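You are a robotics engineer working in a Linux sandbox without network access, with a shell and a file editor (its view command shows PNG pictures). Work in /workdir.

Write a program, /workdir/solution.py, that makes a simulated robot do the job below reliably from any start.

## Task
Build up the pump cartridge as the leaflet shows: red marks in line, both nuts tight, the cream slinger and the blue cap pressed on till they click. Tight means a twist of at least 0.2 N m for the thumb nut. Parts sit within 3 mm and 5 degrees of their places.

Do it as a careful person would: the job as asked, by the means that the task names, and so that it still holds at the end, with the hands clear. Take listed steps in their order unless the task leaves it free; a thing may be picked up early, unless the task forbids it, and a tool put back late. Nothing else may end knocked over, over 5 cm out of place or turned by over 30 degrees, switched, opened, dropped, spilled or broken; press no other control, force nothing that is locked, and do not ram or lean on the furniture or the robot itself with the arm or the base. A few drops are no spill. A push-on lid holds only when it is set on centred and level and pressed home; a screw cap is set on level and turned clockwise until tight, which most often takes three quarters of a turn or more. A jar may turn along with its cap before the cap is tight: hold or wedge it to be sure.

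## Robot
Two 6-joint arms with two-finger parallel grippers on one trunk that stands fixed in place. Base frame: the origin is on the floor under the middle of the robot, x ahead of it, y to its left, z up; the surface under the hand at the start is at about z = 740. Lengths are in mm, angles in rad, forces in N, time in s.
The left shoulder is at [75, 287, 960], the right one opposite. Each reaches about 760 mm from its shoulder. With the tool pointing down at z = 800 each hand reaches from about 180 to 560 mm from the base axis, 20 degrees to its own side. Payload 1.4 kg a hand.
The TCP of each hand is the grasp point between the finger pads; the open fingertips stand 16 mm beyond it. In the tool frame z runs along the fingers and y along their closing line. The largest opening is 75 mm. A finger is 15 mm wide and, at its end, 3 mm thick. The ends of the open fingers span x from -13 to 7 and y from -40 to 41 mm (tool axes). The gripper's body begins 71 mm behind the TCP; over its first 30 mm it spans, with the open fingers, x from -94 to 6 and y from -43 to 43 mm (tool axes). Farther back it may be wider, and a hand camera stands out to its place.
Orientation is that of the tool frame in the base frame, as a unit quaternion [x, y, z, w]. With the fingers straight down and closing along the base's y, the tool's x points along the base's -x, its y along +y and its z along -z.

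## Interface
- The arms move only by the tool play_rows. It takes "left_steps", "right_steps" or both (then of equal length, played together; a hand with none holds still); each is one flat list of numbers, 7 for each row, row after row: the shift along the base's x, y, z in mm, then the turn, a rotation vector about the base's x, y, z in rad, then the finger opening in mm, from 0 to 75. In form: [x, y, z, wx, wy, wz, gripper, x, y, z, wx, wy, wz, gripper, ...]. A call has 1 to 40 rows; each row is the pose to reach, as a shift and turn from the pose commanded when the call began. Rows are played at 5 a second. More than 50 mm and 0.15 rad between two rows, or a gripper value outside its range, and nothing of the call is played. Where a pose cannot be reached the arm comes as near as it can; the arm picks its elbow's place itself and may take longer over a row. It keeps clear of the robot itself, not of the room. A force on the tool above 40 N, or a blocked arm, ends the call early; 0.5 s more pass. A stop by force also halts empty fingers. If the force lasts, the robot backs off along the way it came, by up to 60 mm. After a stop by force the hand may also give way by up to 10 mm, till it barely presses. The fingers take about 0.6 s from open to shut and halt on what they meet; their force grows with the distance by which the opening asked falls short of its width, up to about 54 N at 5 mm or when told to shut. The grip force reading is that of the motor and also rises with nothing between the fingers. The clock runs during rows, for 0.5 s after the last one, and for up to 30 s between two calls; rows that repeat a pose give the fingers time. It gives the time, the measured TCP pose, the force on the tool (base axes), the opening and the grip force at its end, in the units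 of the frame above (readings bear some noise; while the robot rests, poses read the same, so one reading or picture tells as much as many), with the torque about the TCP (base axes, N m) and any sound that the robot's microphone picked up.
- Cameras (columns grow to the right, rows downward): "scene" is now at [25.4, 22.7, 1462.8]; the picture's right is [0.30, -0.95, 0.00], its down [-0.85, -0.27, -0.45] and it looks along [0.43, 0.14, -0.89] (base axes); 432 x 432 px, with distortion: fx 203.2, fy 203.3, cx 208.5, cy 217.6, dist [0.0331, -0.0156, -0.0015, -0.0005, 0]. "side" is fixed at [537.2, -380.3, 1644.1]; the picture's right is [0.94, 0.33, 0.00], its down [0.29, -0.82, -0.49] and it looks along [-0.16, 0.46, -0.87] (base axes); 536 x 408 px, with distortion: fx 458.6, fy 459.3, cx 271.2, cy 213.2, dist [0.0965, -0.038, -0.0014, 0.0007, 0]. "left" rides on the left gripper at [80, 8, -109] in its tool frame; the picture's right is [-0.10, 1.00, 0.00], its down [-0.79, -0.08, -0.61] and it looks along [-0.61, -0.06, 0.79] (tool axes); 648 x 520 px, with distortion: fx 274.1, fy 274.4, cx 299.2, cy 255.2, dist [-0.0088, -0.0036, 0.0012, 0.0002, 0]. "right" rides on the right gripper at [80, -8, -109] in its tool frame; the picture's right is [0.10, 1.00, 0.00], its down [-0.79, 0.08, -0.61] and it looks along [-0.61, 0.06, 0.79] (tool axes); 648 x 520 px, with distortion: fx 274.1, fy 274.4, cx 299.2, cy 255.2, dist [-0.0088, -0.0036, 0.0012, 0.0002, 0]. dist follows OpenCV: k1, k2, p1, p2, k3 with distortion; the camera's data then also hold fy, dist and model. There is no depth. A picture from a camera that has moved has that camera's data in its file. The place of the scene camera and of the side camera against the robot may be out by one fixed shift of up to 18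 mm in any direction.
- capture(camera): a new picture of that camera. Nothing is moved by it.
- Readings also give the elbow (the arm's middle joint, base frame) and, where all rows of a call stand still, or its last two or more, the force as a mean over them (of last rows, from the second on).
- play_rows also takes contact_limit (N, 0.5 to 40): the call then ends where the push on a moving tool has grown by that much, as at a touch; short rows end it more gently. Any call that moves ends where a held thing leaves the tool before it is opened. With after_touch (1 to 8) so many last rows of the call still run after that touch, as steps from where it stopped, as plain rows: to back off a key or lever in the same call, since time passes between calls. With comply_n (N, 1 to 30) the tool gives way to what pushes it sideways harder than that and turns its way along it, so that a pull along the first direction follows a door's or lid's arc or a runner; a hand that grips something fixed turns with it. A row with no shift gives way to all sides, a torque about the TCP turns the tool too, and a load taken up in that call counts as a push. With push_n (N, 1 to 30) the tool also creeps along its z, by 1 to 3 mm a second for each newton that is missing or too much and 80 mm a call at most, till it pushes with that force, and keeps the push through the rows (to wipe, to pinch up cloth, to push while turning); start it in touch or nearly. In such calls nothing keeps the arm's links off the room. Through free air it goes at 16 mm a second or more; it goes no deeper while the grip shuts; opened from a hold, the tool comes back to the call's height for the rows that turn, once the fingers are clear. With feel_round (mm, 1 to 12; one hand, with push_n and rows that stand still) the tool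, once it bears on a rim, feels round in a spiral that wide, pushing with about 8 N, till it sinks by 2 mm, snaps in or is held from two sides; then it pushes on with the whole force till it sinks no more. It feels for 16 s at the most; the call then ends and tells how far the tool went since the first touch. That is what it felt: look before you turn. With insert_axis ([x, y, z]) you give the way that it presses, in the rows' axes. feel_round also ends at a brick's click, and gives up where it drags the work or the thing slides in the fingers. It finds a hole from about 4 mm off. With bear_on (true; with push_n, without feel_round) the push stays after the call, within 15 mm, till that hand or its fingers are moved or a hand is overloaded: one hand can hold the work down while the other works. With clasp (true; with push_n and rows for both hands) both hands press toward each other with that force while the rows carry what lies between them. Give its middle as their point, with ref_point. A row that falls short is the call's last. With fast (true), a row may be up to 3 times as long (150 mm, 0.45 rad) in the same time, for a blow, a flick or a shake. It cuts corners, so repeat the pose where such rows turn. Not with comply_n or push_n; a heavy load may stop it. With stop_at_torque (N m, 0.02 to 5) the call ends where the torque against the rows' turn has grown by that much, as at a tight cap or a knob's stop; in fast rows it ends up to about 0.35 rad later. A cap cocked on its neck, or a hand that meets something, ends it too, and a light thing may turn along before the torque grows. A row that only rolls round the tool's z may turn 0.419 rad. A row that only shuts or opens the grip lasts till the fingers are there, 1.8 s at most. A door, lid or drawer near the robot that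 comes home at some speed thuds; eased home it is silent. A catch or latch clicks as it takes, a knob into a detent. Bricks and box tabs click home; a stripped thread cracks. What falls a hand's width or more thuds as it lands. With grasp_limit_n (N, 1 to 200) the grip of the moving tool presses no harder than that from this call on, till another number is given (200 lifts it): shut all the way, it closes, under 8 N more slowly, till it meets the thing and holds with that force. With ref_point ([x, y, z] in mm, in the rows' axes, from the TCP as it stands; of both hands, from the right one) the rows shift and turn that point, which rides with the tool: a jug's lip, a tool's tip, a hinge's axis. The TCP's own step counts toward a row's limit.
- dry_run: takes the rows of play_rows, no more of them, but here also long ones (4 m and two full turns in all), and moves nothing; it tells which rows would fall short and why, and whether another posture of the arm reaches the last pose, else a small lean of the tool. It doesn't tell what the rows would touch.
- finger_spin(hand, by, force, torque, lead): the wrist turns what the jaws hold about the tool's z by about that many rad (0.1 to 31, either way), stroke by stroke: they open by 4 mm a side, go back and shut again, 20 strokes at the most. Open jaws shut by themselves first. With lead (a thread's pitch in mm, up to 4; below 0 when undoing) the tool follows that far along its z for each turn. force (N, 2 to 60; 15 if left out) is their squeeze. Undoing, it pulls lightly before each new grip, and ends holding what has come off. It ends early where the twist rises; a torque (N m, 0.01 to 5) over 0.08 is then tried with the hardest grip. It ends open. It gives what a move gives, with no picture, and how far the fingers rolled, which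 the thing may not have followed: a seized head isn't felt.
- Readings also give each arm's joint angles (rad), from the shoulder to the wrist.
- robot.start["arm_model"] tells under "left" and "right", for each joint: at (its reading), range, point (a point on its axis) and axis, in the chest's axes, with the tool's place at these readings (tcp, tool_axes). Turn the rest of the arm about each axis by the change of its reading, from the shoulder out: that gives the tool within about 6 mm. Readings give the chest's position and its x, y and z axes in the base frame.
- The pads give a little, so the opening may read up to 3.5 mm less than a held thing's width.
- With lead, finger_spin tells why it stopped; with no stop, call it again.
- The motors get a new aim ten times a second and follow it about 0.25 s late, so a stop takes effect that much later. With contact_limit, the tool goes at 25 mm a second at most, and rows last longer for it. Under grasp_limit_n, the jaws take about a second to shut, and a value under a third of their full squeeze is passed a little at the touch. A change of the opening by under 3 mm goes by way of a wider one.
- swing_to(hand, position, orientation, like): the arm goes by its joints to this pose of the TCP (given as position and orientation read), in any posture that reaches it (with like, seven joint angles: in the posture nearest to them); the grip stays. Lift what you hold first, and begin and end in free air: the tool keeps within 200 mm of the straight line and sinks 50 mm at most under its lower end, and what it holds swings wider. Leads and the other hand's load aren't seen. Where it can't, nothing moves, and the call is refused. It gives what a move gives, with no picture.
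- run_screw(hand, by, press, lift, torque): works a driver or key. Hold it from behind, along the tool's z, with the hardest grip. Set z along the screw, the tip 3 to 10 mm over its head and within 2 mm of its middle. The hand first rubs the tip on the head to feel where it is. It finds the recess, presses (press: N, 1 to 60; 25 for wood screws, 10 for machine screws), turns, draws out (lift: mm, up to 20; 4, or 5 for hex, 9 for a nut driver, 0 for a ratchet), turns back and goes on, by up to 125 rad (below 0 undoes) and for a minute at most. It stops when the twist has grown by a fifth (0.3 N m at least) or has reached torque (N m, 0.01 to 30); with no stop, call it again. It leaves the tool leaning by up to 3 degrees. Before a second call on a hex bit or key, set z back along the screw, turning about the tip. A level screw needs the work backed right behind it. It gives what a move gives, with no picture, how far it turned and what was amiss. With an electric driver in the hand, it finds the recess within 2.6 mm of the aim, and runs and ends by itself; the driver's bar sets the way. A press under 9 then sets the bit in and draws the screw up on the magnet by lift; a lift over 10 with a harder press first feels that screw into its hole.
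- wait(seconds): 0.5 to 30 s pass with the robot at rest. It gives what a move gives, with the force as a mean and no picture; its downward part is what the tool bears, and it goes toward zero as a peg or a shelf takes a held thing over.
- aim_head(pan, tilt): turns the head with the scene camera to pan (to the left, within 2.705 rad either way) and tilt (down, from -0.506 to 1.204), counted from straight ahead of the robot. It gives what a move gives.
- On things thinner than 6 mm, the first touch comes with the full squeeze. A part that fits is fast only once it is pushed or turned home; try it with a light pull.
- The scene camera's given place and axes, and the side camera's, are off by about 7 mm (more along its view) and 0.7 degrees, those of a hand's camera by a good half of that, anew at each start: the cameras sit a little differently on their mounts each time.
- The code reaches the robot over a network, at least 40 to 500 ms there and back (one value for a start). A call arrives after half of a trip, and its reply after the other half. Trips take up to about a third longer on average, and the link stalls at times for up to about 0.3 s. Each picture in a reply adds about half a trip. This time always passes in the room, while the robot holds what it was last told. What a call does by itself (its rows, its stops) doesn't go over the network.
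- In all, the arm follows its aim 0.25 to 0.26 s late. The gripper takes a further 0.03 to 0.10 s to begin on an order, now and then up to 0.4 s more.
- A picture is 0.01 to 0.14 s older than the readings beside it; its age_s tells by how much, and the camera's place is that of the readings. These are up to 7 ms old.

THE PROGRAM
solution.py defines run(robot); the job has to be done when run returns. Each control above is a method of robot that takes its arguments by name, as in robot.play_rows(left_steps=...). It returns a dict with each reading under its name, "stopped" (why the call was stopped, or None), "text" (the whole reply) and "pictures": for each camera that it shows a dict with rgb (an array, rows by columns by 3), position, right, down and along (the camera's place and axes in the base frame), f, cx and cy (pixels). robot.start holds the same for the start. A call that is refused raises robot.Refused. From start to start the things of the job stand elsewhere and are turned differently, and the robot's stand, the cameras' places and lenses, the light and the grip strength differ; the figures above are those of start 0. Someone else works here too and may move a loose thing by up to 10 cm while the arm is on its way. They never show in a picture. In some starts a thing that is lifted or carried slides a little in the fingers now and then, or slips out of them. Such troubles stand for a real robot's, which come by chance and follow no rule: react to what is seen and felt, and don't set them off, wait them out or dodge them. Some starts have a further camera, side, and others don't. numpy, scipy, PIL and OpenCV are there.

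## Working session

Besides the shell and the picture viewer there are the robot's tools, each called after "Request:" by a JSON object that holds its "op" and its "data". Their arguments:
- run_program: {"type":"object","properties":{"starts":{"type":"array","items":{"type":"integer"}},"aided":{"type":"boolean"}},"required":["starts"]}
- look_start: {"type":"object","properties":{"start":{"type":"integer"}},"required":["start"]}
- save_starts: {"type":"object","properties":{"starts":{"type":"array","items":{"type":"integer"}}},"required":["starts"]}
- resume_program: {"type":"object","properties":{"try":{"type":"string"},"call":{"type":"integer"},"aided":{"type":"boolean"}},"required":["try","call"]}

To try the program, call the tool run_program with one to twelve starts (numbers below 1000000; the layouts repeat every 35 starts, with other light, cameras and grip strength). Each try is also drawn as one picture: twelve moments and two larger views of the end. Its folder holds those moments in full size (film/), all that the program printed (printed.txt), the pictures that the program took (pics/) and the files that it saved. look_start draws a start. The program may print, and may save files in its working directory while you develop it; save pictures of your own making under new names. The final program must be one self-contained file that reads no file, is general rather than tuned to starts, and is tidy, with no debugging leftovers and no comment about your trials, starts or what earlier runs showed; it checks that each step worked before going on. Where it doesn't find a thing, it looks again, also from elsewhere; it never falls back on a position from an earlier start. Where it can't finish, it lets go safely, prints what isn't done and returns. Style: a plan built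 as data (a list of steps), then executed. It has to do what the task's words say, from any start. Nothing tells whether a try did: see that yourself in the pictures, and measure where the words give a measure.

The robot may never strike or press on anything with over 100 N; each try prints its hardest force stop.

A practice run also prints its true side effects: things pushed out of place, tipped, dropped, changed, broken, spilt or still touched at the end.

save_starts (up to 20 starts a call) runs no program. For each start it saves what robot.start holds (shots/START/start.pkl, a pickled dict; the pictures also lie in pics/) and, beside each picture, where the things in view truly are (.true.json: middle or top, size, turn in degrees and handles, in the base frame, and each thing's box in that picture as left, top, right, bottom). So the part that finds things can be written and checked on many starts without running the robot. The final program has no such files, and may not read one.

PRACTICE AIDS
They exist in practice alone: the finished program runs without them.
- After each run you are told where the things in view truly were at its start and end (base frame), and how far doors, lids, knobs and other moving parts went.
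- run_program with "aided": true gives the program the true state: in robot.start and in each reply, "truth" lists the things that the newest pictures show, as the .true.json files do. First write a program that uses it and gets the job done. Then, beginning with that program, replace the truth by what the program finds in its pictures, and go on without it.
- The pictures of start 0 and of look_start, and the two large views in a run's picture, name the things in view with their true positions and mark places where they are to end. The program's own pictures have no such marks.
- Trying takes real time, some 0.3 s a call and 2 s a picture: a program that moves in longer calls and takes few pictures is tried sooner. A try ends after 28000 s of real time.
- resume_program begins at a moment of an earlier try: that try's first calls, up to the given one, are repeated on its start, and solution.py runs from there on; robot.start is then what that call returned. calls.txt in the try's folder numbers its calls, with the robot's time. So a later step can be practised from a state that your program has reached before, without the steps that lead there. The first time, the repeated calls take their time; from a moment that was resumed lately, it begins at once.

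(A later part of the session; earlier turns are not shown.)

```bash
cd /workdir/dev; for x in '177 222 250' '181 249 275' '183 164 190' '186 200 226' '192 247 290'; do set -- $x; echo "# $1"; W=125 ./lg 033_start$1 $2 $3 'tap|close_on|pass|lower|PRINT|seek |identify|====' | cut -c1-125; done
```

```text
# 177
 226 close_on 59.8 of 60.0 
 227 PRINT trying again: stopped in row 6 (left hand): the held thing left the tool; the commanded pose is now the measured o
 236 identify [407.5 550 762] middle plate 0.61 tilt 0 proof 0 [1.9s]
 236 seek middle plate [(array([403., 549., 760]), 0)] true [([407.0, 544.0, 760.0], -97.0, 0)] [4.2s]
 242 close_on 59.5 of 60.0 
# 181
 251 close_on 11.2 of 12.0 
 254 PRINT trying again: stopped in row 9 (left hand): the held thing left the tool; the commanded pose is now the measured o
 262 identify [592.5 425 749] short rotor -0.07 tilt 88 proof 0 [4.1s]
 268 identify [592.5 465 762] short rotor 0.53 tilt 0 proof 0 [2.8s]
 268 seek short rotor [(array([583., 472., 777]), 0)] true [([582.0, 473.0, 777.0], -28.0, 0)] [9.1s]
 274 close_on 11.1 of 12.0 
# 183
 167 close_on 59.8 of 60.0 
 169 PRINT trying again: stopped in row 1 (left hand): the held thing left the tool; the commanded pose is now the measured o
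 178 identify [365 347.5 775] thick stator ring 0.72 tilt 0 proof 71 
 178 seek thick stator ring [(array([365., 347., 766]), 0)] true [([364.0, 346.0, 766.0], 14.0, 0)] [3.0s]
 184 close_on 59.6 of 60.0 
# 186
 205 close_on 59.8 of 60.0 
 206 PRINT trying again: stopped in row 6 (left hand): the held thing left the tool; the commanded pose is now the measured o
 215 identify [387.5 615 762] middle plate 0.80 tilt 0 proof 0 
 215 seek middle plate [(array([388., 614., 760]), 0)] true [([391.0, 610.0, 760.0], -86.0, 0)] [2.5s]
 221 close_on 59.5 of 60.0 
# 192
 249 close_on 30.2 of 31.5 
 252 PRINT trying again: stopped in row 9 (left hand): the held thing left the tool; the commanded pose is now the measured o
 260 identify [297.5 557.5 775] thin stator ring 0.71 tilt 0 proof 0 
 260 seek thin stator ring [(array([296., 562., 763]), 0)] true [([302.0, 560.0, 763.0], -59.0, 0)] [2.4s]
 269 close_on 59.6 of 60.0 
 278 tap 42 aim [0 0] [-0.5 0.2 40.2] [-0.4 0.5 35.6] F [-1.6 0.6 -4.3] 
 279 lower [0.5 1.2 0.1] lean 0 left 
 284 ==== checkpoint 8 thin stator ring real 1035s cpu 127s
 290 close_on 11.1 of 12.0 
```

```bash
cd /workdir; ls; wc -l src/*; cat src/0_head.txt src/a_geometry.py src/b_robot.py
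```

```text
dev
pics
runs
shots
solution.py
src
start0
v
     8 src/0_head.txt
   271 src/a_geometry.py
   116 src/b_robot.py
   140 src/c_parts.py
   182 src/d_vision.py
   266 src/e_world.py
   252 src/f_find.py
   193 src/g_clear.py
   180 src/h_hands.py
   250 src/i_grips.py
   242 src/j_survey.py
   237 src/k_handle.py
   485 src/m_job.py
    16 src/z_run.py
  2838 total
"""Builds up the pump cartridge.

The hands' cameras take stock of the bench, and models of the parts are fitted to their pictures. Each fit also teaches
a Kalman filter the errors of the arms. PLAN lists the parts in the leaflet's order; for each step the part is fetched
(passed from hand to hand or set down and taken again if need be), lined up over its seat, felt in, screwed tight or
pressed till it clicks, and checked. Lengths are in mm, angles in rad, poses are 4 x 4 matrices in the base frame.
"""

from contextlib import suppress
from dataclasses import dataclass, field
from functools import cached_property, lru_cache
from itertools import combinations, islice, pairwise, product

import cv2
import numpy as np
from scipy.optimize import least_squares
from scipy.sparse.csgraph import dijkstra
from scipy.spatial.distance import cdist
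from scipy.spatial.transform import Rotation

# ---------------------------------------------------------------- geometry

DEG = np.pi / 180
X, Y, Z = np.eye(3)
norm = np.linalg.norm


def rot(vector):
    return Rotation.from_rotvec(vector).as_matrix()


def rotvec(R):
    return Rotation.from_matrix(R).as_rotvec()


def pose(p=(0, 0, 0), R=np.eye(3)):
    """A 4 x 4 pose, or a stack of them."""
    T = np.zeros(np.broadcast_shapes(np.shape(p)[:-1], np.shape(R)[:-2]) + (4, 4))
    T[..., :3, :3], T[..., :3, 3], T[..., 3, 3] = R, p, 1
    return T


def turn(axis, angle):
    """The turn by an angle (or by each of many) about a unit axis."""
    K, angle = skew(axis), np.asarray(angle)[..., None, None]
    return pose(R=np.eye(3) + np.sin(angle) * K + (1 - np.cos(angle)) * (K @ K))


def flat(x, y, z, yaw=0.0):
    return pose((x, y, z)) @ turn(Z, yaw)


def inv(T):
    R = np.swapaxes(T[..., :3, :3], -1, -2)
    return pose(-(R @ T[..., :3, 3:])[..., 0], R)


def apply(T, points):
    shift = T[:3, 3] if T.ndim == 2 else T[..., None, :3, 3]
    return np.asarray(points) @ np.swapaxes(T[..., :3, :3], -1, -2) + shift


def twist(d):
    """The small motion with shift d[:3] and turn d[3:]."""
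    return pose(d[:3], rot(d[3:]))


def untwist(T):
    return np.r_[T[:3, 3], rotvec(T[:3, :3])]


def skew(v):
    return np.array([[0, -v[2], v[1]], [v[2], 0, -v[0]], [-v[1], v[0], 0]])


def adjoint(T):
    """Carries a small motion from the frame T into the frame that T is given in."""
    A = np.zeros((6, 6))
    A[:3, :3] = A[3:, 3:] = T[:3, :3]
    A[:3, 3:] = skew(T[:3, 3]) @ T[:3, :3]
    return A


def between(A, B, shares):
    """Poses on the straight way from A to B."""
    d = np.outer(shares, untwist(inv(A) @ B))
    return A @ pose(d[:, :3], rot(d[:, 3:]))


def shifted(T, shift):
    return pose(shift) @ T


def raised(T, height):
    return shifted(T, np.multiply.outer(height, Z))


def yaw_of(T):
    return np.arctan2(T[1, 0] - T[0, 1], T[0, 0] + T[1, 1])


def tilt_of(T):
    return np.arccos(np.clip(T[..., 2, 2], -1, 1))


def wrap(angle, period=2 * np.pi):
    return (angle + period / 2) % period - period / 2


def unit(v):
    return v / np.maximum(norm(v, axis=-1, keepdims=True), 1e-9)


def circle(diameter, x=0.0, y=0.0):
    a = np.linspace(0, 2 * np.pi, 32 if diameter > 15 else 20, endpoint=False)
    return np.c_[x + diameter / 2 * np.cos(a), y + diameter / 2 * np.sin(a)]


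def oblong(length, width, radius=0.0, x=0.0, y=0.0):
    arc = np.linspace(0, np.pi / 2, 10) if radius else [0]
    return np.array([[x + sx * (length / 2 - radius) + radius * np.cos(a + k * np.pi / 2),
                      y + sy * (width / 2 - radius) + radius * np.sin(a + k * np.pi / 2)]
                     for k, (sx, sy) in enumerate([(1, 1), (-1, 1), (-1, -1), (1, -1)]) for a in arc])


def angles(count):
    return np.arange(count) * 2 * np.pi / count


def ring(centre, diameter):
    return centre + turn(Z, angles(8))[:, :3, 0] * diameter / 2


def scatter(shift, angle, axes=np.eye(4)):
    """The covariance of a pose that is off by about so many mm and degrees along and about the given axes."""
    spread = adjoint(axes) * np.r_[np.ones(3) * shift, np.ones(3) * angle * DEG]
    return spread @ spread.T


def rim(outline, z, step):
    """Points along a closed outline, each with the piece of the outline it stands for and the side it is on."""
    sides = np.roll(outline, -1, 0) - outline
    ends = np.r_[0, np.cumsum(norm(sides, axis=1))]
    count = max(int(ends[-1] / step), 16)
    s = (np.arange(count) + 0.5) * ends[-1] / count
    side = np.searchsorted(ends, s) - 1
    way = unit(sides)[side]
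    xy = outline[side] + way * (s - ends[side])[:, None]
    return np.c_[xy, np.full(count, z), way * ends[-1] / count, np.zeros(count)], side


FOOT, TOP, SIDE, HOLE = range(4)


class Solid:
    """A convex outline drawn up from z0 to z1, where it may have become another one (top).

    Bores (diameter, x, y) go right through; pits and sockets are outlines sunk into its top and its foot.
    Its edges may appear up to about `soft` mm from where they are drawn.
    """

    def __init__(self, outline, z0, z1, top=None, bores=(), pits=(), sockets=(), soft=0.15):
        top = outline if top is None else top
        self.z0, self.z1, self.bores, self.soft = z0, z1, bores, soft
        self.low, self.high = (np.c_[xy, np.full(len(xy), z)] for xy, z in ((outline, z0), (top, z1)))
        self.corners = np.r_[self.low, self.high]
        self.centre = (self.corners.min(0) + self.corners.max(0)) / 2
        self.radius = norm(self.corners - self.centre, axis=1).max()
        self.step = 0.7 + self.radius / 30
        normals = unit(np.cross(np.roll(self.low, -1, 0) - self.low, self.high - self.low))
        self.planes = np.r_[normals, [-Z, Z]]
        self.limits = np.r_[(normals * self.low).sum(1), -z0, z1]
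        self._list_edges((outline, top), (sockets, pits))

    def _list_edges(self, outlines, hollows):
        """Each edge point goes with the two faces that meet there."""
        n, edges, faces = len(self.low), [], []

        def add(points, kind, one, other):
            edges.append(np.c_[points, np.full(len(points), kind)])
            faces.append(np.c_[np.broadcast_to(one, len(points)), np.broadcast_to(other, len(points))])

        for kind, z in ((FOOT, self.z0), (TOP, self.z1)):
            way = np.repeat([1, 1 if kind == TOP else -1], 3)
            points, side = rim(outlines[kind], z, self.step)
            add(points * way, kind, n + kind, side)
            for hole in [circle(*bore) for bore in self.bores] + list(hollows[kind]):
                add(rim(hole, z, self.step)[0] * way, HOLE, n + kind, n + kind)
        count = int(np.ceil((self.z1 - self.z0) / self.step))
        for k, (low, high) in enumerate(zip(self.low, self.high)):
            piece = (high - low) / count
            add(np.c_[low + np.outer(np.arange(count) + 0.5, piece), np.tile(piece, (count, 1))], SIDE, k, (k - 1) % n)
        self.all_edges, self.faces = np.vstack(edges), np.vstack(faces).T
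        bend = (self.planes[self.faces[0]] * self.planes[self.faces[1]]).sum(1)
        self.sharp = (bend < 0.8) | (self.all_edges[:, 6] == HOLE)

    def edges(self, eye):
        """The edges that face the eye, as rows of point, piece and kind."""
        one, other = (self.planes @ eye > self.limits)[self.faces]
        keep = (one != other) | (one & self.sharp)
        edges = self.all_edges[keep]
        edges[(edges[:, 6] == SIDE) & ~one[keep], 3:6] *= -1
        return edges

    def hides(self, points, eye, grow):
        """Which of the points have this solid, grown by so much, between them and the eye."""
        rays = points - eye
        rate = rays @ self.planes.T
        t = (self.limits + grow - self.planes @ eye) / np.where(rate == 0, 1e-9, rate)
        enter = np.where(rate < 0, t, 0).max(1)
        leave = np.where(rate >= 0, t, 1).min(1, initial=1)
        hidden = enter < leave
        for diameter, x, y in self.bores:
            ends = eye[:2] - (x, y) + np.stack([enter, leave])[..., None] * rays[:, :2]
            hidden &= norm(ends, axis=2).max(0) > diameter / 2 - grow
        return hidden

    def distance(self, points):
        """How far points lie outside the solid (below zero: inside)."""
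        out = points @ self.planes.T - self.limits
        side, end = out[:, :-2].max(1), out[:, -2:].max(1)
        for diameter, x, y in self.bores:
            side = np.maximum(side, diameter / 2 - np.hypot(points[:, 0] - x, points[:, 1] - y))
        return np.where((side > 0) & (end > 0), np.hypot(side, end), np.maximum(side, end))


class Shape:
    """Several solids in one frame."""

    def __init__(self, *solids):
        self.solids = solids
        self.corners = np.vstack([solid.corners for solid in solids])
        self.centre = (self.corners.min(0) + self.corners.max(0)) / 2
        self.radius = norm(self.corners - self.centre, axis=1).max()
        self.soft = np.outer([solid.soft for solid in solids], [3.0, 1, 1, 1]).ravel()

    @cached_property
    def cloud(self):
        """Points along all edges, a few mm apart."""
        points = np.vstack([self.corners, *[solid.all_edges[:, :3] for solid in self.solids]])
        return points[np.unique(np.round(points / (1 + self.radius / 30)), axis=0, return_index=True)[1]]

    @cached_property
    def skin(self):
        """Points all over the surface, and the way that it faces at each."""
        step = 0.8 + self.radius / 35
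        grid = np.meshgrid(*map(np.arange, self.corners.min(0) - step / 2, self.corners.max(0) + step, [step] * 3))
        points = np.reshape(grid, (3, -1)).T
        points = points[np.abs(self.distance(points, 5) - step / 2) < step / 2]
        distance = self.distance(points, 5)[:, None]
        normals = unit(self.distance(points[:, None] + 0.01 * np.eye(3), 5) - distance)
        return points - distance * normals, normals

    @cached_property
    def hull(self):
        """One plain solid round the whole."""
        if len(self.corners) == 8:
            return self.solids[0]
        size = np.ptp(self.corners, axis=0)
        return Solid(oblong(*size[:2], 0, *self.centre[:2]), *(self.centre[2] + size[2] * np.array([-0.5, 0.5])))

    def edges(self, eye):
        """The edges seen from the eye, as rows of point, piece and group (four kinds a solid)."""
        edges = np.vstack([solid.edges(eye) + np.r_[np.zeros(6), 4 * k] for k, solid in enumerate(self.solids)])
        if len(self.solids) > 1:
            edges = edges[~self.hides(edges[:, :3], eye, -0.05)]
        return edges

    def hides(self, points, eye, grow):
        return np.any([solid.hides(points, eye, grow) for solid in self.solids], axis=0)

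    def distance(self, points, most):
        """How far each point is from the shape, counted up to `most`."""
        found = np.full(points.shape[:-1], float(most))
        for solid in self.solids:
            near = np.all(np.abs(points - solid.centre) < np.ptp(solid.corners, axis=0) / 2 + most, axis=-1)
            if near.any():
                found[near] = np.minimum(found[near], solid.distance(points[near]))
        return found


# ---------------------------------------------------------------- the robot's build

TABLE = 740.0
CLEAR_HEIGHT = TABLE + 135
TIP = 16.0
PAD = np.array([0.8, 0, TIP - 4])
DOWN = turn(Y, np.pi)
WIDEST = 75.0
CAMERA = np.array([80.0, 7.8, -109.0])
CAMERA_BOX = [(70, -118), (91, -102), (107, -122), (86, -138)]
MID_POSTURE = np.array([0.4, 0.5, 1.5, 0.9, 1.57, 0.0])

# Cuts through a finger: z, its back and front along x, its inside and outside along y from the half opening.
FINGER = [(TIP, -5.4, 7, -0.1, 2.85), (-10.8, -28.5, 7, 0.6, 7.65), (-35, -50.2, 7, 2.25, 17.5), (-54, -90, 7, 4, 25),
          (-66, -94, 7, 4, 25)]
GRIPPER_BODY = [Solid(oblong(102, 86, x=-43), -101, -64), Solid(circle(62, x=-44), -190, -101)]
BASE_PLATE = Shape(Solid(oblong(336, 886), 790, 860))
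WALL = Shape(Solid(oblong(2400, 400, y=-200), 700, 1700))


def finger(side, opening):
    """The solids of one finger, from its tip up."""
    cuts = [(z, oblong(front - back, outside - inside, 0, (front + back) / 2, side * (opening + inside + outside) / 2))
            for z, back, front, inside, outside in FINGER]
    return [Solid(low, z0, z1, top=high, soft=0.05) for (z1, high), (z0, low) in zip(cuts, cuts[1:])]


@lru_cache(64)
def gripper(opening):
    return Shape(*finger(1, opening), *finger(-1, opening), *GRIPPER_BODY)


class Fingertips(Shape):
    """The fingers' ends as the hand's own camera sees them: dark shapes with nothing but an outline."""

    def __init__(self, opening):
        super().__init__(*finger(1, opening)[:2], *finger(-1, opening)[:2])
        for solid in self.solids:
            solid.sharp[:] = False

    def edges(self, eye):
        edges = super().edges(eye)
        return edges[(edges[:, 6] % 4 == SIDE) | (edges[:, 2] == TIP)]


class Chain:
    """The joints of one arm as it is built. Every method takes one posture or pose, or a stack of them."""

    RANGE = np.array([[-2.583, 3.019], [-1.536, 2.059], [0.035, 3.054], [-1.536, 1.536], [0.035, 3.107],
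                      [-2.059, 2.059]])

    def __init__(self, side):
        self.side = side
        self.points = np.array([[x, side * 300, z] for x, z in
                                ((60, 919), (80, 960), (80, 1224), (20, 1469), (20, 1543), (20, 1543))], float)
        self.axes = np.array([-side * Z, Y, Y, Y, -side * X, Y])
        self.tool = pose((64, side * 133.7, 1543)) @ turn(X, side * np.pi / 2)
        along = unit(np.array([-0.6094, -side * 0.0597, 0.7906]))
        right = unit(np.cross(along, Z))
        self.mount = pose(CAMERA * (1, side, 1), np.c_[right, np.cross(along, right), along])

    def frames(self, q):
        """The tool's pose, and a point on each joint's axis with that axis."""
        T, points, axes = pose(np.zeros(np.shape(q)[:-1] + (3,))), [], []
        for k, (point, axis) in enumerate(zip(self.points, self.axes)):
            points.append(T[..., :3, :3] @ point + T[..., :3, 3])
            axes.append(T[..., :3, :3] @ axis)
            joint = turn(axis, q[..., k])
            joint[..., :3, 3] = point - joint[..., :3, :3] @ point
            T = T @ joint
        return T @ self.tool, np.stack(points, -2), np.stack(axes, -2)

    def forward(self, q):
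        return self.frames(q)[0]

    def inverse(self, T):
        """The posture for a pose of the tool; not a number where the arm is too short."""
        s, x, z = self.side, T[..., :3, 0], T[..., :3, 2]
        wrist = T[..., :3, 3] - 166.3 * z - 44 * x - (60, s * 300, 960)
        out = unit(wrist * (1, 1, 0))
        across = np.cross(Z, out)
        pitch = np.arctan2((z * out).sum(-1), z[..., 2]) % (2 * np.pi)
        u, v = (wrist * out).sum(-1) - 20 - 74 * np.sin(pitch), wrist[..., 2] - 74 * np.cos(pitch)
        upper, fore = 264, np.hypot(60, 245)
        cos = (u * u + v * v - upper ** 2 - fore ** 2) / (2 * upper * fore)
        bend = np.arccos(np.where(np.abs(cos) < 0.99, cos, np.nan))
        shoulder = np.arctan2(u, v) - np.arctan2(fore * np.sin(bend), upper + fore * cos)
        elbow = bend + np.arctan2(60, 245)
        level = out * np.cos(pitch)[..., None] - Z * np.sin(pitch)[..., None]
        return np.stack([-s * np.arctan2(out[..., 1], out[..., 0]), shoulder, elbow, pitch - shoulder - elbow,
                         np.arccos(np.clip(-s * (z * across).sum(-1), -1, 1)),
                         np.arctan2(-s * (np.cross(level, x) * z).sum(-1), (level * x).sum(-1))], -1)

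    def room(self, q):
        """How far a posture is from the nearest end of a joint's travel, or from a straight elbow or wrist."""
        ends = np.minimum(q - self.RANGE[:, 0], self.RANGE[:, 1] - q).min(-1)
        return np.nan_to_num(np.minimum.reduce([ends, q[..., 2] - 0.38, 1.35 - np.abs(q[..., 4] - np.pi / 2)]), nan=-1)

    def jacobian(self, q):
        """How the tool shifts and turns, in the base's axes, with each joint."""
        T, points, axes = self.frames(q)
        return np.swapaxes(np.concatenate([np.cross(axes, T[..., None, :3, 3] - points), axes], -1), -1, -2)

    def weight(self, q, held=None):
        """The torque (N m) that the arm's own weight and that of a held thing put on each joint."""
        T, points, axes = self.frames(q)
        p = np.moveaxis(points, -2, 0)
        masses = [(1, 1.47, (p[1] + p[2]) / 2), (2, 0.98, (p[2] + p[3]) / 2), (3, 0.47, 0.2 * p[3] + 0.8 * p[4]),
                  (5, 1.1, p[4] + T[..., :3, :3] @ (6, 0, 67))]
        if held:
            masses.append((5, held.kind.mass, T[..., :3, :] @ held.local @ (*held.shape.centre, 1)))
        lever = sum(mass * (centre[..., None, :] - points) * (np.arange(6) <= joint)[:, None]
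                    for joint, mass, centre in masses)
        return (lever[..., 0] * axes[..., 1] - lever[..., 1] * axes[..., 0]) * 9.81e-3
```

```bash
cd /workdir; cat src/c_parts.py src/d_vision.py
```

```text
# ---------------------------------------------------------------- the parts

# Colours, as middle and spread of (log red/green, log green/blue, log brightness) against the wood round about.
WOOD = (0, 0, 0), (0.1, 0.12, 0.5)
STEEL = (-0.18, -0.33, 0), (0.07, 0.09, 2)
WHITE = (-0.18, -0.3, 0), (0.12, 0.15, 5)
NAVY = (-0.37, -0.5, -0.2), (0.08, 0.09, 0.8)
BLACK = (-0.12, -0.25, -1.3), (0.09, 0.15, 0.5)
BROWN = (0.3, 0.12, -0.9), (0.1, 0.17, 0.6)
BRASS = (0.07, 0.6, 0), (0.13, 0.22, 1.2)
CREAM = (-0.15, -0.15, 0.5), (0.05, 0.07, 0.35)
BLUE = (-0.55, -0.82, -0.2), (0.17, 0.17, 1)
RED = (0.65, 0, -0.4), (0.15, 0.12, 0.8)


@dataclass(eq=False)
class Kind:
    """A sort of thing. Its frame lies in the middle of its foot; red marks face -y."""

    name: str
    colour: tuple
    shape: Shape
    alike: int = 1  # how many turns about z look the same (ROUND: all)
    reversible: bool = False
    mass: float = 0.0
    pinches: list = field(default_factory=list)

    @cached_property
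    def size(self):
        return np.ptp(self.shape.corners, axis=0)

    @cached_property
    def end_for_end(self):
        return pose(self.shape.centre) @ turn(Y, np.pi) @ pose(-self.shape.centre)

    @cached_property
    def symmetries(self):
        turns = turn(Z, angles(self.alike))
        return np.concatenate([turns, turns @ self.end_for_end]) if self.reversible else turns


def pinch(across, width, z, x=0.0, y=0.0, cost=0.0):
    """A way to grip: the closing direction, the width there, the point between the pads, and how poor a way it is."""
    return across, width, np.array([x, y, z], float), cost


ROUND = 24
STUDS = (40.8, -40.8)
PIN_HOLES = [(27.7, 17.1), (-27.7, 17.1)]
SLOT = oblong(9.4, 15.4)
PORT = 21.5
TRAY_SLOT = (96, -68, 0)


def plate(name, height, mass, *bores, alike=1):
    shape = Shape(Solid(oblong(104, 60, 21), 0, height, bores=[*bores, *[(7.8, x, 0) for x in STUDS]], soft=0.1))
    pinches = [pinch(Y, 60, z, x, cost=abs(x) / 15 + max(z / height - 0.55, 0)) for x in (0, 24, -24) for z in (5.5, 8.5)]
    if bores[0][0] > 40:
        pinches += [pinch(X, 31.5, height - 5, x, cost=2) for x in (36.2, -36.2)]
    return Kind(name, STEEL, shape, alike, mass=mass, pinches=pinches)


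def vane(name, colour, height):
    pinches = [pinch(Y, 4, height - 1.5, x, cost=abs(x) / 15) for x in (0, 1.5, -1.5, 3.2, -3.2, 5, -5)]
    pinches += [pinch(X, 13, height - 1.5, cost=0.5)]
    return Kind(name, colour, Shape(Solid(oblong(13, 4), 0, height)), 2, True, 0.002, pinches)


def rotor_body(z0, z1, sockets=()):
    """A disc with two slots along x: two halves and the web between them."""
    arc = np.linspace(0, 1, 17) * (np.pi - 0.25) + 0.125
    half = 21 * np.c_[np.cos(arc), np.sin(arc)]
    return Solid(half, z0, z1), Solid(-half, z0, z1), Solid(oblong(15.2, 5.6), z0 - 0.1, z1 + 0.1, sockets=sockets)


def body_pinches(*heights):
    return [pinch(rot(a * DEG * Z) @ Y, 42, z, cost=0.7) for a in (-60, -30, 0, 30, 60) for z in heights]


STAND = Kind("stand", NAVY, Shape(
    Solid(oblong(150, 110), 2.3, 13.7, soft=0.4),
    Solid(oblong(104, 60, 21), 13.7, 34, pits=[SLOT, *[circle(7.1, *hole) for hole in PIN_HOLES]]),
    *[Solid(circle(5.7, x), 34, 108.5, soft=0.3) for x in STUDS]),
    pinches=[pinch(Y, 60, 23, x, cost=abs(x) / 60) for x in (0, 24, -24)]
    + [pinch(rot(a * Z) @ X, 6, 47, x, cost=1) for x in STUDS for a in angles(16)[:8]])
STAND_SWEEP = Shape(Solid(oblong(190, 150), 0, 60))
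LEAFLET = Kind("leaflet", WHITE, Shape(Solid(oblong(170, 420), 0, 262, top=oblong(4, 420, x=68), soft=2)))
PLATE_TRAY = Kind("plate tray", WOOD, Shape(Solid(oblong(280, 260), 0, 15, soft=0.5,
                                                  pits=[oblong(15.4, 9.4, 0, *TRAY_SLOT[:2])])))
PARTS_TRAY = Kind("parts tray", WOOD, Shape(Solid(oblong(280, 240), 0, 15, soft=0.5, pits=[
    oblong(5.4, 14.7, 0, -105, -25), oblong(5.4, 14.7, 0, -105, -80),
    circle(18.6, 30, 70), circle(7, 100, 75), circle(7, 100, 5)])))

THICK_RING = plate("thick stator ring", 22, 0.66, (48, 0, 2), *[(7.6, *hole) for hole in PIN_HOLES])
MIDDLE_PLATE = plate("middle plate", 10, 0.41, (19.3, 0, 0), alike=2)
THIN_RING = plate("thin stator ring", 16, 0.48, (48, 0, 2))
COVER = plate("end cover", 12, 0.18, (18.5, 0, 0), (7, 0, PORT), (7, 0, -PORT))
TALL_ROTOR = Kind(
    "tall rotor", STEEL,
    Shape(*rotor_body(10.5, 32), Solid(oblong(8, 13.6), 32, 52, soft=0.3), Solid(oblong(8, 13.6), 0, 10.5, soft=0.3)),
    alike=2, mass=0.22, pinches=[pinch(X, 8, 42), pinch(Y, 14, 42), *body_pinches(18, 26)])
SHORT_ROTOR = Kind(
    "short rotor", STEEL, Shape(*rotor_body(0, 15.5, [SLOT]), Solid(circle(12), 15.5, 44, soft=0.3)),
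    alike=2, mass=0.15, pinches=[*[pinch(rot(a * Z) @ X, 12, 31) for a in angles(12)[:6]], *body_pinches(8)])
LONG_VANE = vane("long vane", BLACK, 21)
SHORT_VANE = vane("short vane", BROWN, 15)
PIN = Kind("dowel pin", STEEL, Shape(Solid(circle(4.2), 0, 1.3, top=circle(5.9)), Solid(circle(5.9), 1.3, 24.7),
                                     Solid(circle(5.9), 24.7, 26, top=circle(4.2))),
           ROUND, True, 0.005, [pinch(Y, 6, 20), pinch(Y, 6, 22.5, cost=0.3)])
WASHER = Kind("washer", STEEL, Shape(Solid(circle(18), 0, 4, bores=[(7.6, 0, 0)])), ROUND, True, 0.005,
              [pinch(Y, 18, 2), pinch(Y, 18, 4.3, cost=0.5), pinch(Z, 4, 2, 8, cost=1)])
NUT = Kind("thumb nut", BRASS, Shape(Solid(circle(14.6), 0, 6.6, bores=[(7, 0, 0)], soft=0.3),
                                     Solid(circle(25.2), 6.6, 17.7, bores=[(7, 0, 0)], soft=0.3)),
           ROUND, mass=0.06, pinches=[pinch(Y, 24.5, 11), pinch(Y, 24.5, 14, cost=0.4), pinch(Y, 15, 0.5, cost=0.8),
                                      pinch(Y, 15, -2, cost=1), pinch(Y, 15, -3.5, cost=1.3),
                                      pinch(Z, 18, 9, 5, cost=1), pinch(Y, 24.5, 17.5, cost=1.5)])
BUSH = Kind("bearing bush", BRASS, Shape(Solid(circle(17), 0, 9, bores=[(13.4, 0, 0)]),
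                                         Solid(circle(23.4), 9, 16.7, bores=[(13.4, 0, 0)], soft=0.25)),
            ROUND, mass=0.03, pinches=[pinch(Y, 24, 14.5), pinch(Y, 24, 16, cost=0.3), pinch(Y, 17, 3, cost=0.8)])
SLINGER = Kind("slinger", CREAM, Shape(Solid(circle(23.6), 0, 11.8, sockets=[circle(13)], soft=0.25)),
               ROUND, mass=0.005, pinches=[pinch(Y, 24, 7), pinch(Y, 24, 9, cost=0.3), pinch(Y, 24, 3, cost=0.3),
                                            pinch(Y, 24, 12.5, cost=1.5)])
CAP = Kind("blue cap", BLUE, Shape(Solid(circle(6), 0, 8.8), Solid(circle(13.8), 8.8, 24.6, soft=0.25)),
           ROUND, mass=0.003, pinches=[pinch(Y, 14, 19), pinch(Y, 14, 22.5, cost=0.3), pinch(Y, 6, 3, cost=0.6)])
VALVE = Kind("red valve", RED, Shape(Solid(circle(6), 0, 8.6), Solid(circle(13.6), 8.6, 18, soft=0.25),
                                     Solid(circle(13.6), 18, 19.5, top=circle(10.6), soft=0.25)),
             ROUND, mass=0.003, pinches=[pinch(Y, 14, 14), pinch(Y, 14, 16.5, cost=0.3), pinch(Y, 6, 2, cost=0.6),
                                          pinch(Y, 14, 19, cost=1.5)])

FIXTURES = [STAND, LEAFLET, PARTS_TRAY, PLATE_TRAY]
PLATES = [THICK_RING, MIDDLE_PLATE, THIN_RING, COVER]
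MARKED = [THICK_RING, THIN_RING, COVER]
ROTORS = [TALL_ROTOR, SHORT_ROTOR]

# The holders that the parts tray has for some of the parts, in the tray's frame.
NESTS = {LONG_VANE: [flat(-105, y, 9, np.pi / 2) for y in (85, 30)],
         PIN: [flat(-40, y, 6) for y in (85, 30)],
         WASHER: [flat(-40, y, 22) for y in (-25, -80)]}


# ---------------------------------------------------------------- fitting shapes to pictures

LINEAR_LIGHT = ((np.arange(256) / 128) ** 2.2).astype(np.float32)


def sample(image, pixels, interpolation=cv2.INTER_LINEAR):
    return cv2.remap(image, pixels.astype(np.float32), None, interpolation, borderMode=cv2.BORDER_REPLICATE)


class Picture:
    """A picture of a hand's camera. Its pose T and the grippers in it are filled in by the world model."""

    def __init__(self, data):
        self.rgb = np.ascontiguousarray(data["rgb"], np.uint8)
        self.size = np.array(self.rgb.shape[1::-1])
        self.focal = np.array([data["f"], data.get("fy", data["f"])])
        self.middle = np.array([data["cx"], data["cy"]])
        self.distortion = data.get("dist", np.zeros(5))
        self.T, self.grippers, self.arm, self.postures = pose(), [], None, []

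    def project(self, points):
        """The pixels of points given in the camera's frame."""
        k1, k2, p1, p2, _ = self.distortion
        x, y = np.moveaxis(np.clip(points[..., :2] / np.maximum(points[..., 2:], 1), -2, 2), -1, 0)
        r2 = x * x + y * y
        scale = 1 + k1 * r2 + k2 * r2 * r2 + 2 * p1 * y + 2 * p2 * x
        return np.stack([x * scale + p2 * r2, y * scale + p1 * r2], -1) * self.focal + self.middle

    def ray(self, pixel):
        """The direction, in the camera's frame, of what a pixel shows."""
        ray = Z.copy()
        for _ in range(3):
            ray[:2] += (pixel - self.project(ray)) / self.focal
        return unit(ray)

    def pixels(self, points):
        return self.project(apply(inv(self.T), points))

    def shows(self, pixels, border=3):
        return np.all((pixels > border) & (pixels < self.size - 1 - border), axis=-1)

    def distance(self, point):
        return norm(self.T[:3, 3] - point)

    def cover(self, bodies, corner=(0, 0), size=None):
        """A mask of the pixels that the bodies (pairs of shape and pose) take up."""
        mask = np.zeros((self.size if size is None else size)[::-1], np.uint8)
        for shape, T in bodies:
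            for solid in shape.solids:
                outline = np.round((self.pixels(apply(T, solid.corners)) - corner) * 8).astype(np.int32)
                cv2.fillConvexPoly(mask, cv2.convexHull(outline), 1, shift=3)
        return mask


class View:
    """The piece of a picture round one place, with the bodies that may stand in the way of it."""

    def __init__(self, picture, centre, radius, bodies=()):
        self.picture, self.camera, self.eye = picture, inv(picture.T), picture.T[:3, 3]
        ball = picture.pixels(centre + 1.1 * radius * unit(np.array(list(product((-1, 0, 1), repeat=3)))))
        self.corner = np.clip(ball.min(0) - 6, 0, picture.size - 12).astype(int)
        self.size = np.clip(ball.max(0) + 6, self.corner + 12, picture.size).astype(int) - self.corner
        self.window = np.s_[self.corner[1]:self.corner[1] + self.size[1], self.corner[0]:self.corner[0] + self.size[0]]
        self.light = cv2.GaussianBlur(LINEAR_LIGHT[picture.rgb[self.window]], (0, 0), 0.6)
        self.grain = {}
        self.screens = []
        way, depth = unit(centre - self.eye), picture.distance(centre)
        for shape, T, grow in [(*body, 1.0) for body in picture.grippers] + [(*body, -0.2) for body in bodies]:
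            for solid in shape.solids:
                offset = apply(T, solid.centre) - self.eye
                if norm(np.cross(offset, way)) < solid.radius + radius and offset @ way < depth + solid.radius + radius:
                    self.screens.append((solid, inv(T), grow))

    def direction(self, blur):
        """For each pixel, how clearly an edge runs through it and which way (as a doubled angle)."""
        if blur not in self.grain:
            image = cv2.GaussianBlur(self.picture.rgb[self.window].astype(np.float32), (0, 0), blur)
            gradient = (cv2.Sobel(image, -1, 1, 0) + 1j * cv2.Sobel(image, -1, 0, 1)) / 8
            self.grain[blur] = (gradient ** 2).sum(2) / ((np.abs(gradient) ** 2).sum(2) + 16 / blur)
        return self.grain[blur]

    def outline(self, shape, T):
        """The shape's visible edge points: pixel, normal, length in pixels, group, and motion with the pose."""
        C = self.camera @ T
        edges = shape.edges(inv(C)[:3, 3])
        edges = edges[self.picture.shows(self.picture.project(apply(C, edges[:, :3])))]
        for solid, frame, grow in self.screens:
            edges = edges[~solid.hides(apply(frame @ T, edges[:, :3]), apply(frame, self.eye), grow)]
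        points = apply(C, edges[:, :3])
        pixels = self.picture.project(points)
        piece = self.picture.project(points + edges[:, 3:6] @ C[:3, :3].T) - pixels
        normal = unit(np.c_[-piece[:, 1], piece[:, 0]])
        slope = np.c_[normal * self.picture.focal, -(normal * (pixels - self.picture.middle)).sum(1)]
        slope = slope / np.maximum(points[:, 2:], 1) @ C[:3, :3]
        return (pixels - self.corner, normal, norm(piece, axis=1), edges[:, 6].astype(int),
                np.c_[slope, np.cross(edges[:, :3], slope)])

    def slide(self, shape, T, reach):
        """The shift in pixels (up to reach) at which the outline lies best on edges, and the length that does."""
        pixels, normal, length, _, _ = self.outline(shape, T)
        if len(pixels) == 0:
            return np.zeros(2), 0.0, 0.0
        stride, skip = 1 + int(reach / 12), 1 + len(pixels) // 150
        steps = np.arange(-int(reach / stride), int(reach / stride) + 1) * stride
        shifts = np.array([shift for shift in product(steps, steps) if np.hypot(*shift) <= reach + 0.5])
        at = np.clip(np.round(pixels[::skip]).astype(int) + shifts[:, None], 0, self.size - 1)
        wanted = (length * (normal @ (1, -1j)) ** 2)[::skip] * skip
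        agreed = (self.direction(0.6 + 0.5 * stride)[at[..., 1], at[..., 0]] * wanted).real.sum(1)
        return shifts[agreed.argmax()], agreed.max(), length.sum()

    def steps(self, pixels, normal, reach):
        """Where the picture changes most steeply along each normal, and how clearly that is an edge (0 to 1)."""
        s = np.arange(-reach - 1, reach + 1.01, 0.5)
        line = pixels[:, None] + normal[:, None] * s[:, None]
        aside = 0.6 * np.c_[normal[:, 1], -normal[:, 0]][:, None]
        one, other = (sample(self.light, line + sign * aside, cv2.INTER_CUBIC) for sign in (1, -1))
        profile = (one + other) / 2
        slope = norm(profile[:, 2:] - profile[:, :-2], axis=2)
        before, here, after = slope[:, :-2], slope[:, 1:-1], slope[:, 2:]
        peak = (here >= before) & (here > after)
        place = s[2:-2] + 0.25 * peak * (before - after) / np.minimum(before - 2 * here + after, -1e-9)
        across = np.maximum(here ** 2 - ((one - other)[:, 2:-2] ** 2).sum(2), 0)
        across *= peak * 58 ** 2 / np.maximum(profile[:, 2:-2].mean(2), 0.01) ** 1.1
        return place, across / (across + 50) * (across > 5)


@dataclass
class Fit:
    T: np.ndarray
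    information: np.ndarray
    matched: float
    seen: float
    holes: float = 0.0  # above zero as far as the holes are there, below zero as far as they are missing

    @property
    def quality(self):
        return self.matched / max(self.seen, 1)


def align(shape, start, prior, views, reach, play=0.1, T=None):
    """Fit a shape's edges to the views, from about `reach` pixels off. Each view may be out by `play` pixels."""
    T = start if T is None else T
    first = 6 + 2 * len(views)
    stiffness = np.diag(np.r_[np.zeros(6), np.full(2 * len(views), play ** -2), shape.soft ** -2])
    stiffness[:6, :6] = np.linalg.inv(prior)
    d = np.zeros(len(stiffness))
    if play > 1:
        d[6:first] = np.concatenate([view.slide(shape, T, 3 * play)[0] for view in views])
    for reach in [r for r in (12, 8, 5, 3) if r < 1.5 * reach] + [2, 2]:
        rows = []
        for k, view in enumerate(views):
            pixels, normal, length, group, motion = view.outline(shape, T)
            if len(pixels):
                J, own = np.zeros((len(pixels), len(d))), slice(6 + 2 * k, 8 + 2 * k)
                J[:, :6], J[:, own] = motion, normal
                J[np.arange(len(J)), first + group] = norm(motion[:, :3], axis=1)
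                place, strength = view.steps(pixels + d[own], normal, reach)
                rows.append((J, length, place + (normal @ d[own])[:, None], strength, group % 4 == HOLE))
        if not rows:
            return Fit(start, np.zeros((6, 6)), 0, 0)
        J, length, place, strength, hole = map(np.concatenate, zip(*rows))
        d[:6] = 0
        pull = stiffness[:, :6] @ untwist(inv(start) @ T)
        for width in reach * np.array([0.6, 0.4, 0.3]):
            trust = strength / (1 + ((place - (J @ d)[:, None]) / width) ** 2) ** 2
            best = np.arange(len(J)), trust.argmax(1)
            weight = trust[best] * np.minimum(length / 3, 1) / (0.7 * width) ** 2
            H = J.T @ (J * weight[:, None])
            d = np.linalg.solve(H + stiffness, J.T @ (weight * place[best]) - pull)
        T = T @ twist(d[:6])
    information = H[:6, :6] - H[:6, 6:] @ np.linalg.solve((H + stiffness)[6:, 6:], H[6:, :6])
    return Fit(T, information, trust[best] @ length, length.sum(), (trust[best] - 0.35) @ (length * hole))


def nudged(shape, T, prior, views, shifts):
    """The likeliest change of the pose that shifts the shape's middle by so many pixels in each view."""
    steps = np.r_[np.zeros((1, 3)), np.eye(3), np.cross(np.eye(3), shape.centre)] * 0.01
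    points = apply(T, shape.centre + steps)
    J = np.vstack([(pixels[1:] - pixels[0]).T * 100 for pixels in (view.picture.pixels(points) for view in views)])
    return T @ twist(prior @ J.T @ np.linalg.solve(J @ prior @ J.T + np.eye(len(J)) / 2, np.concatenate(shifts)))
```

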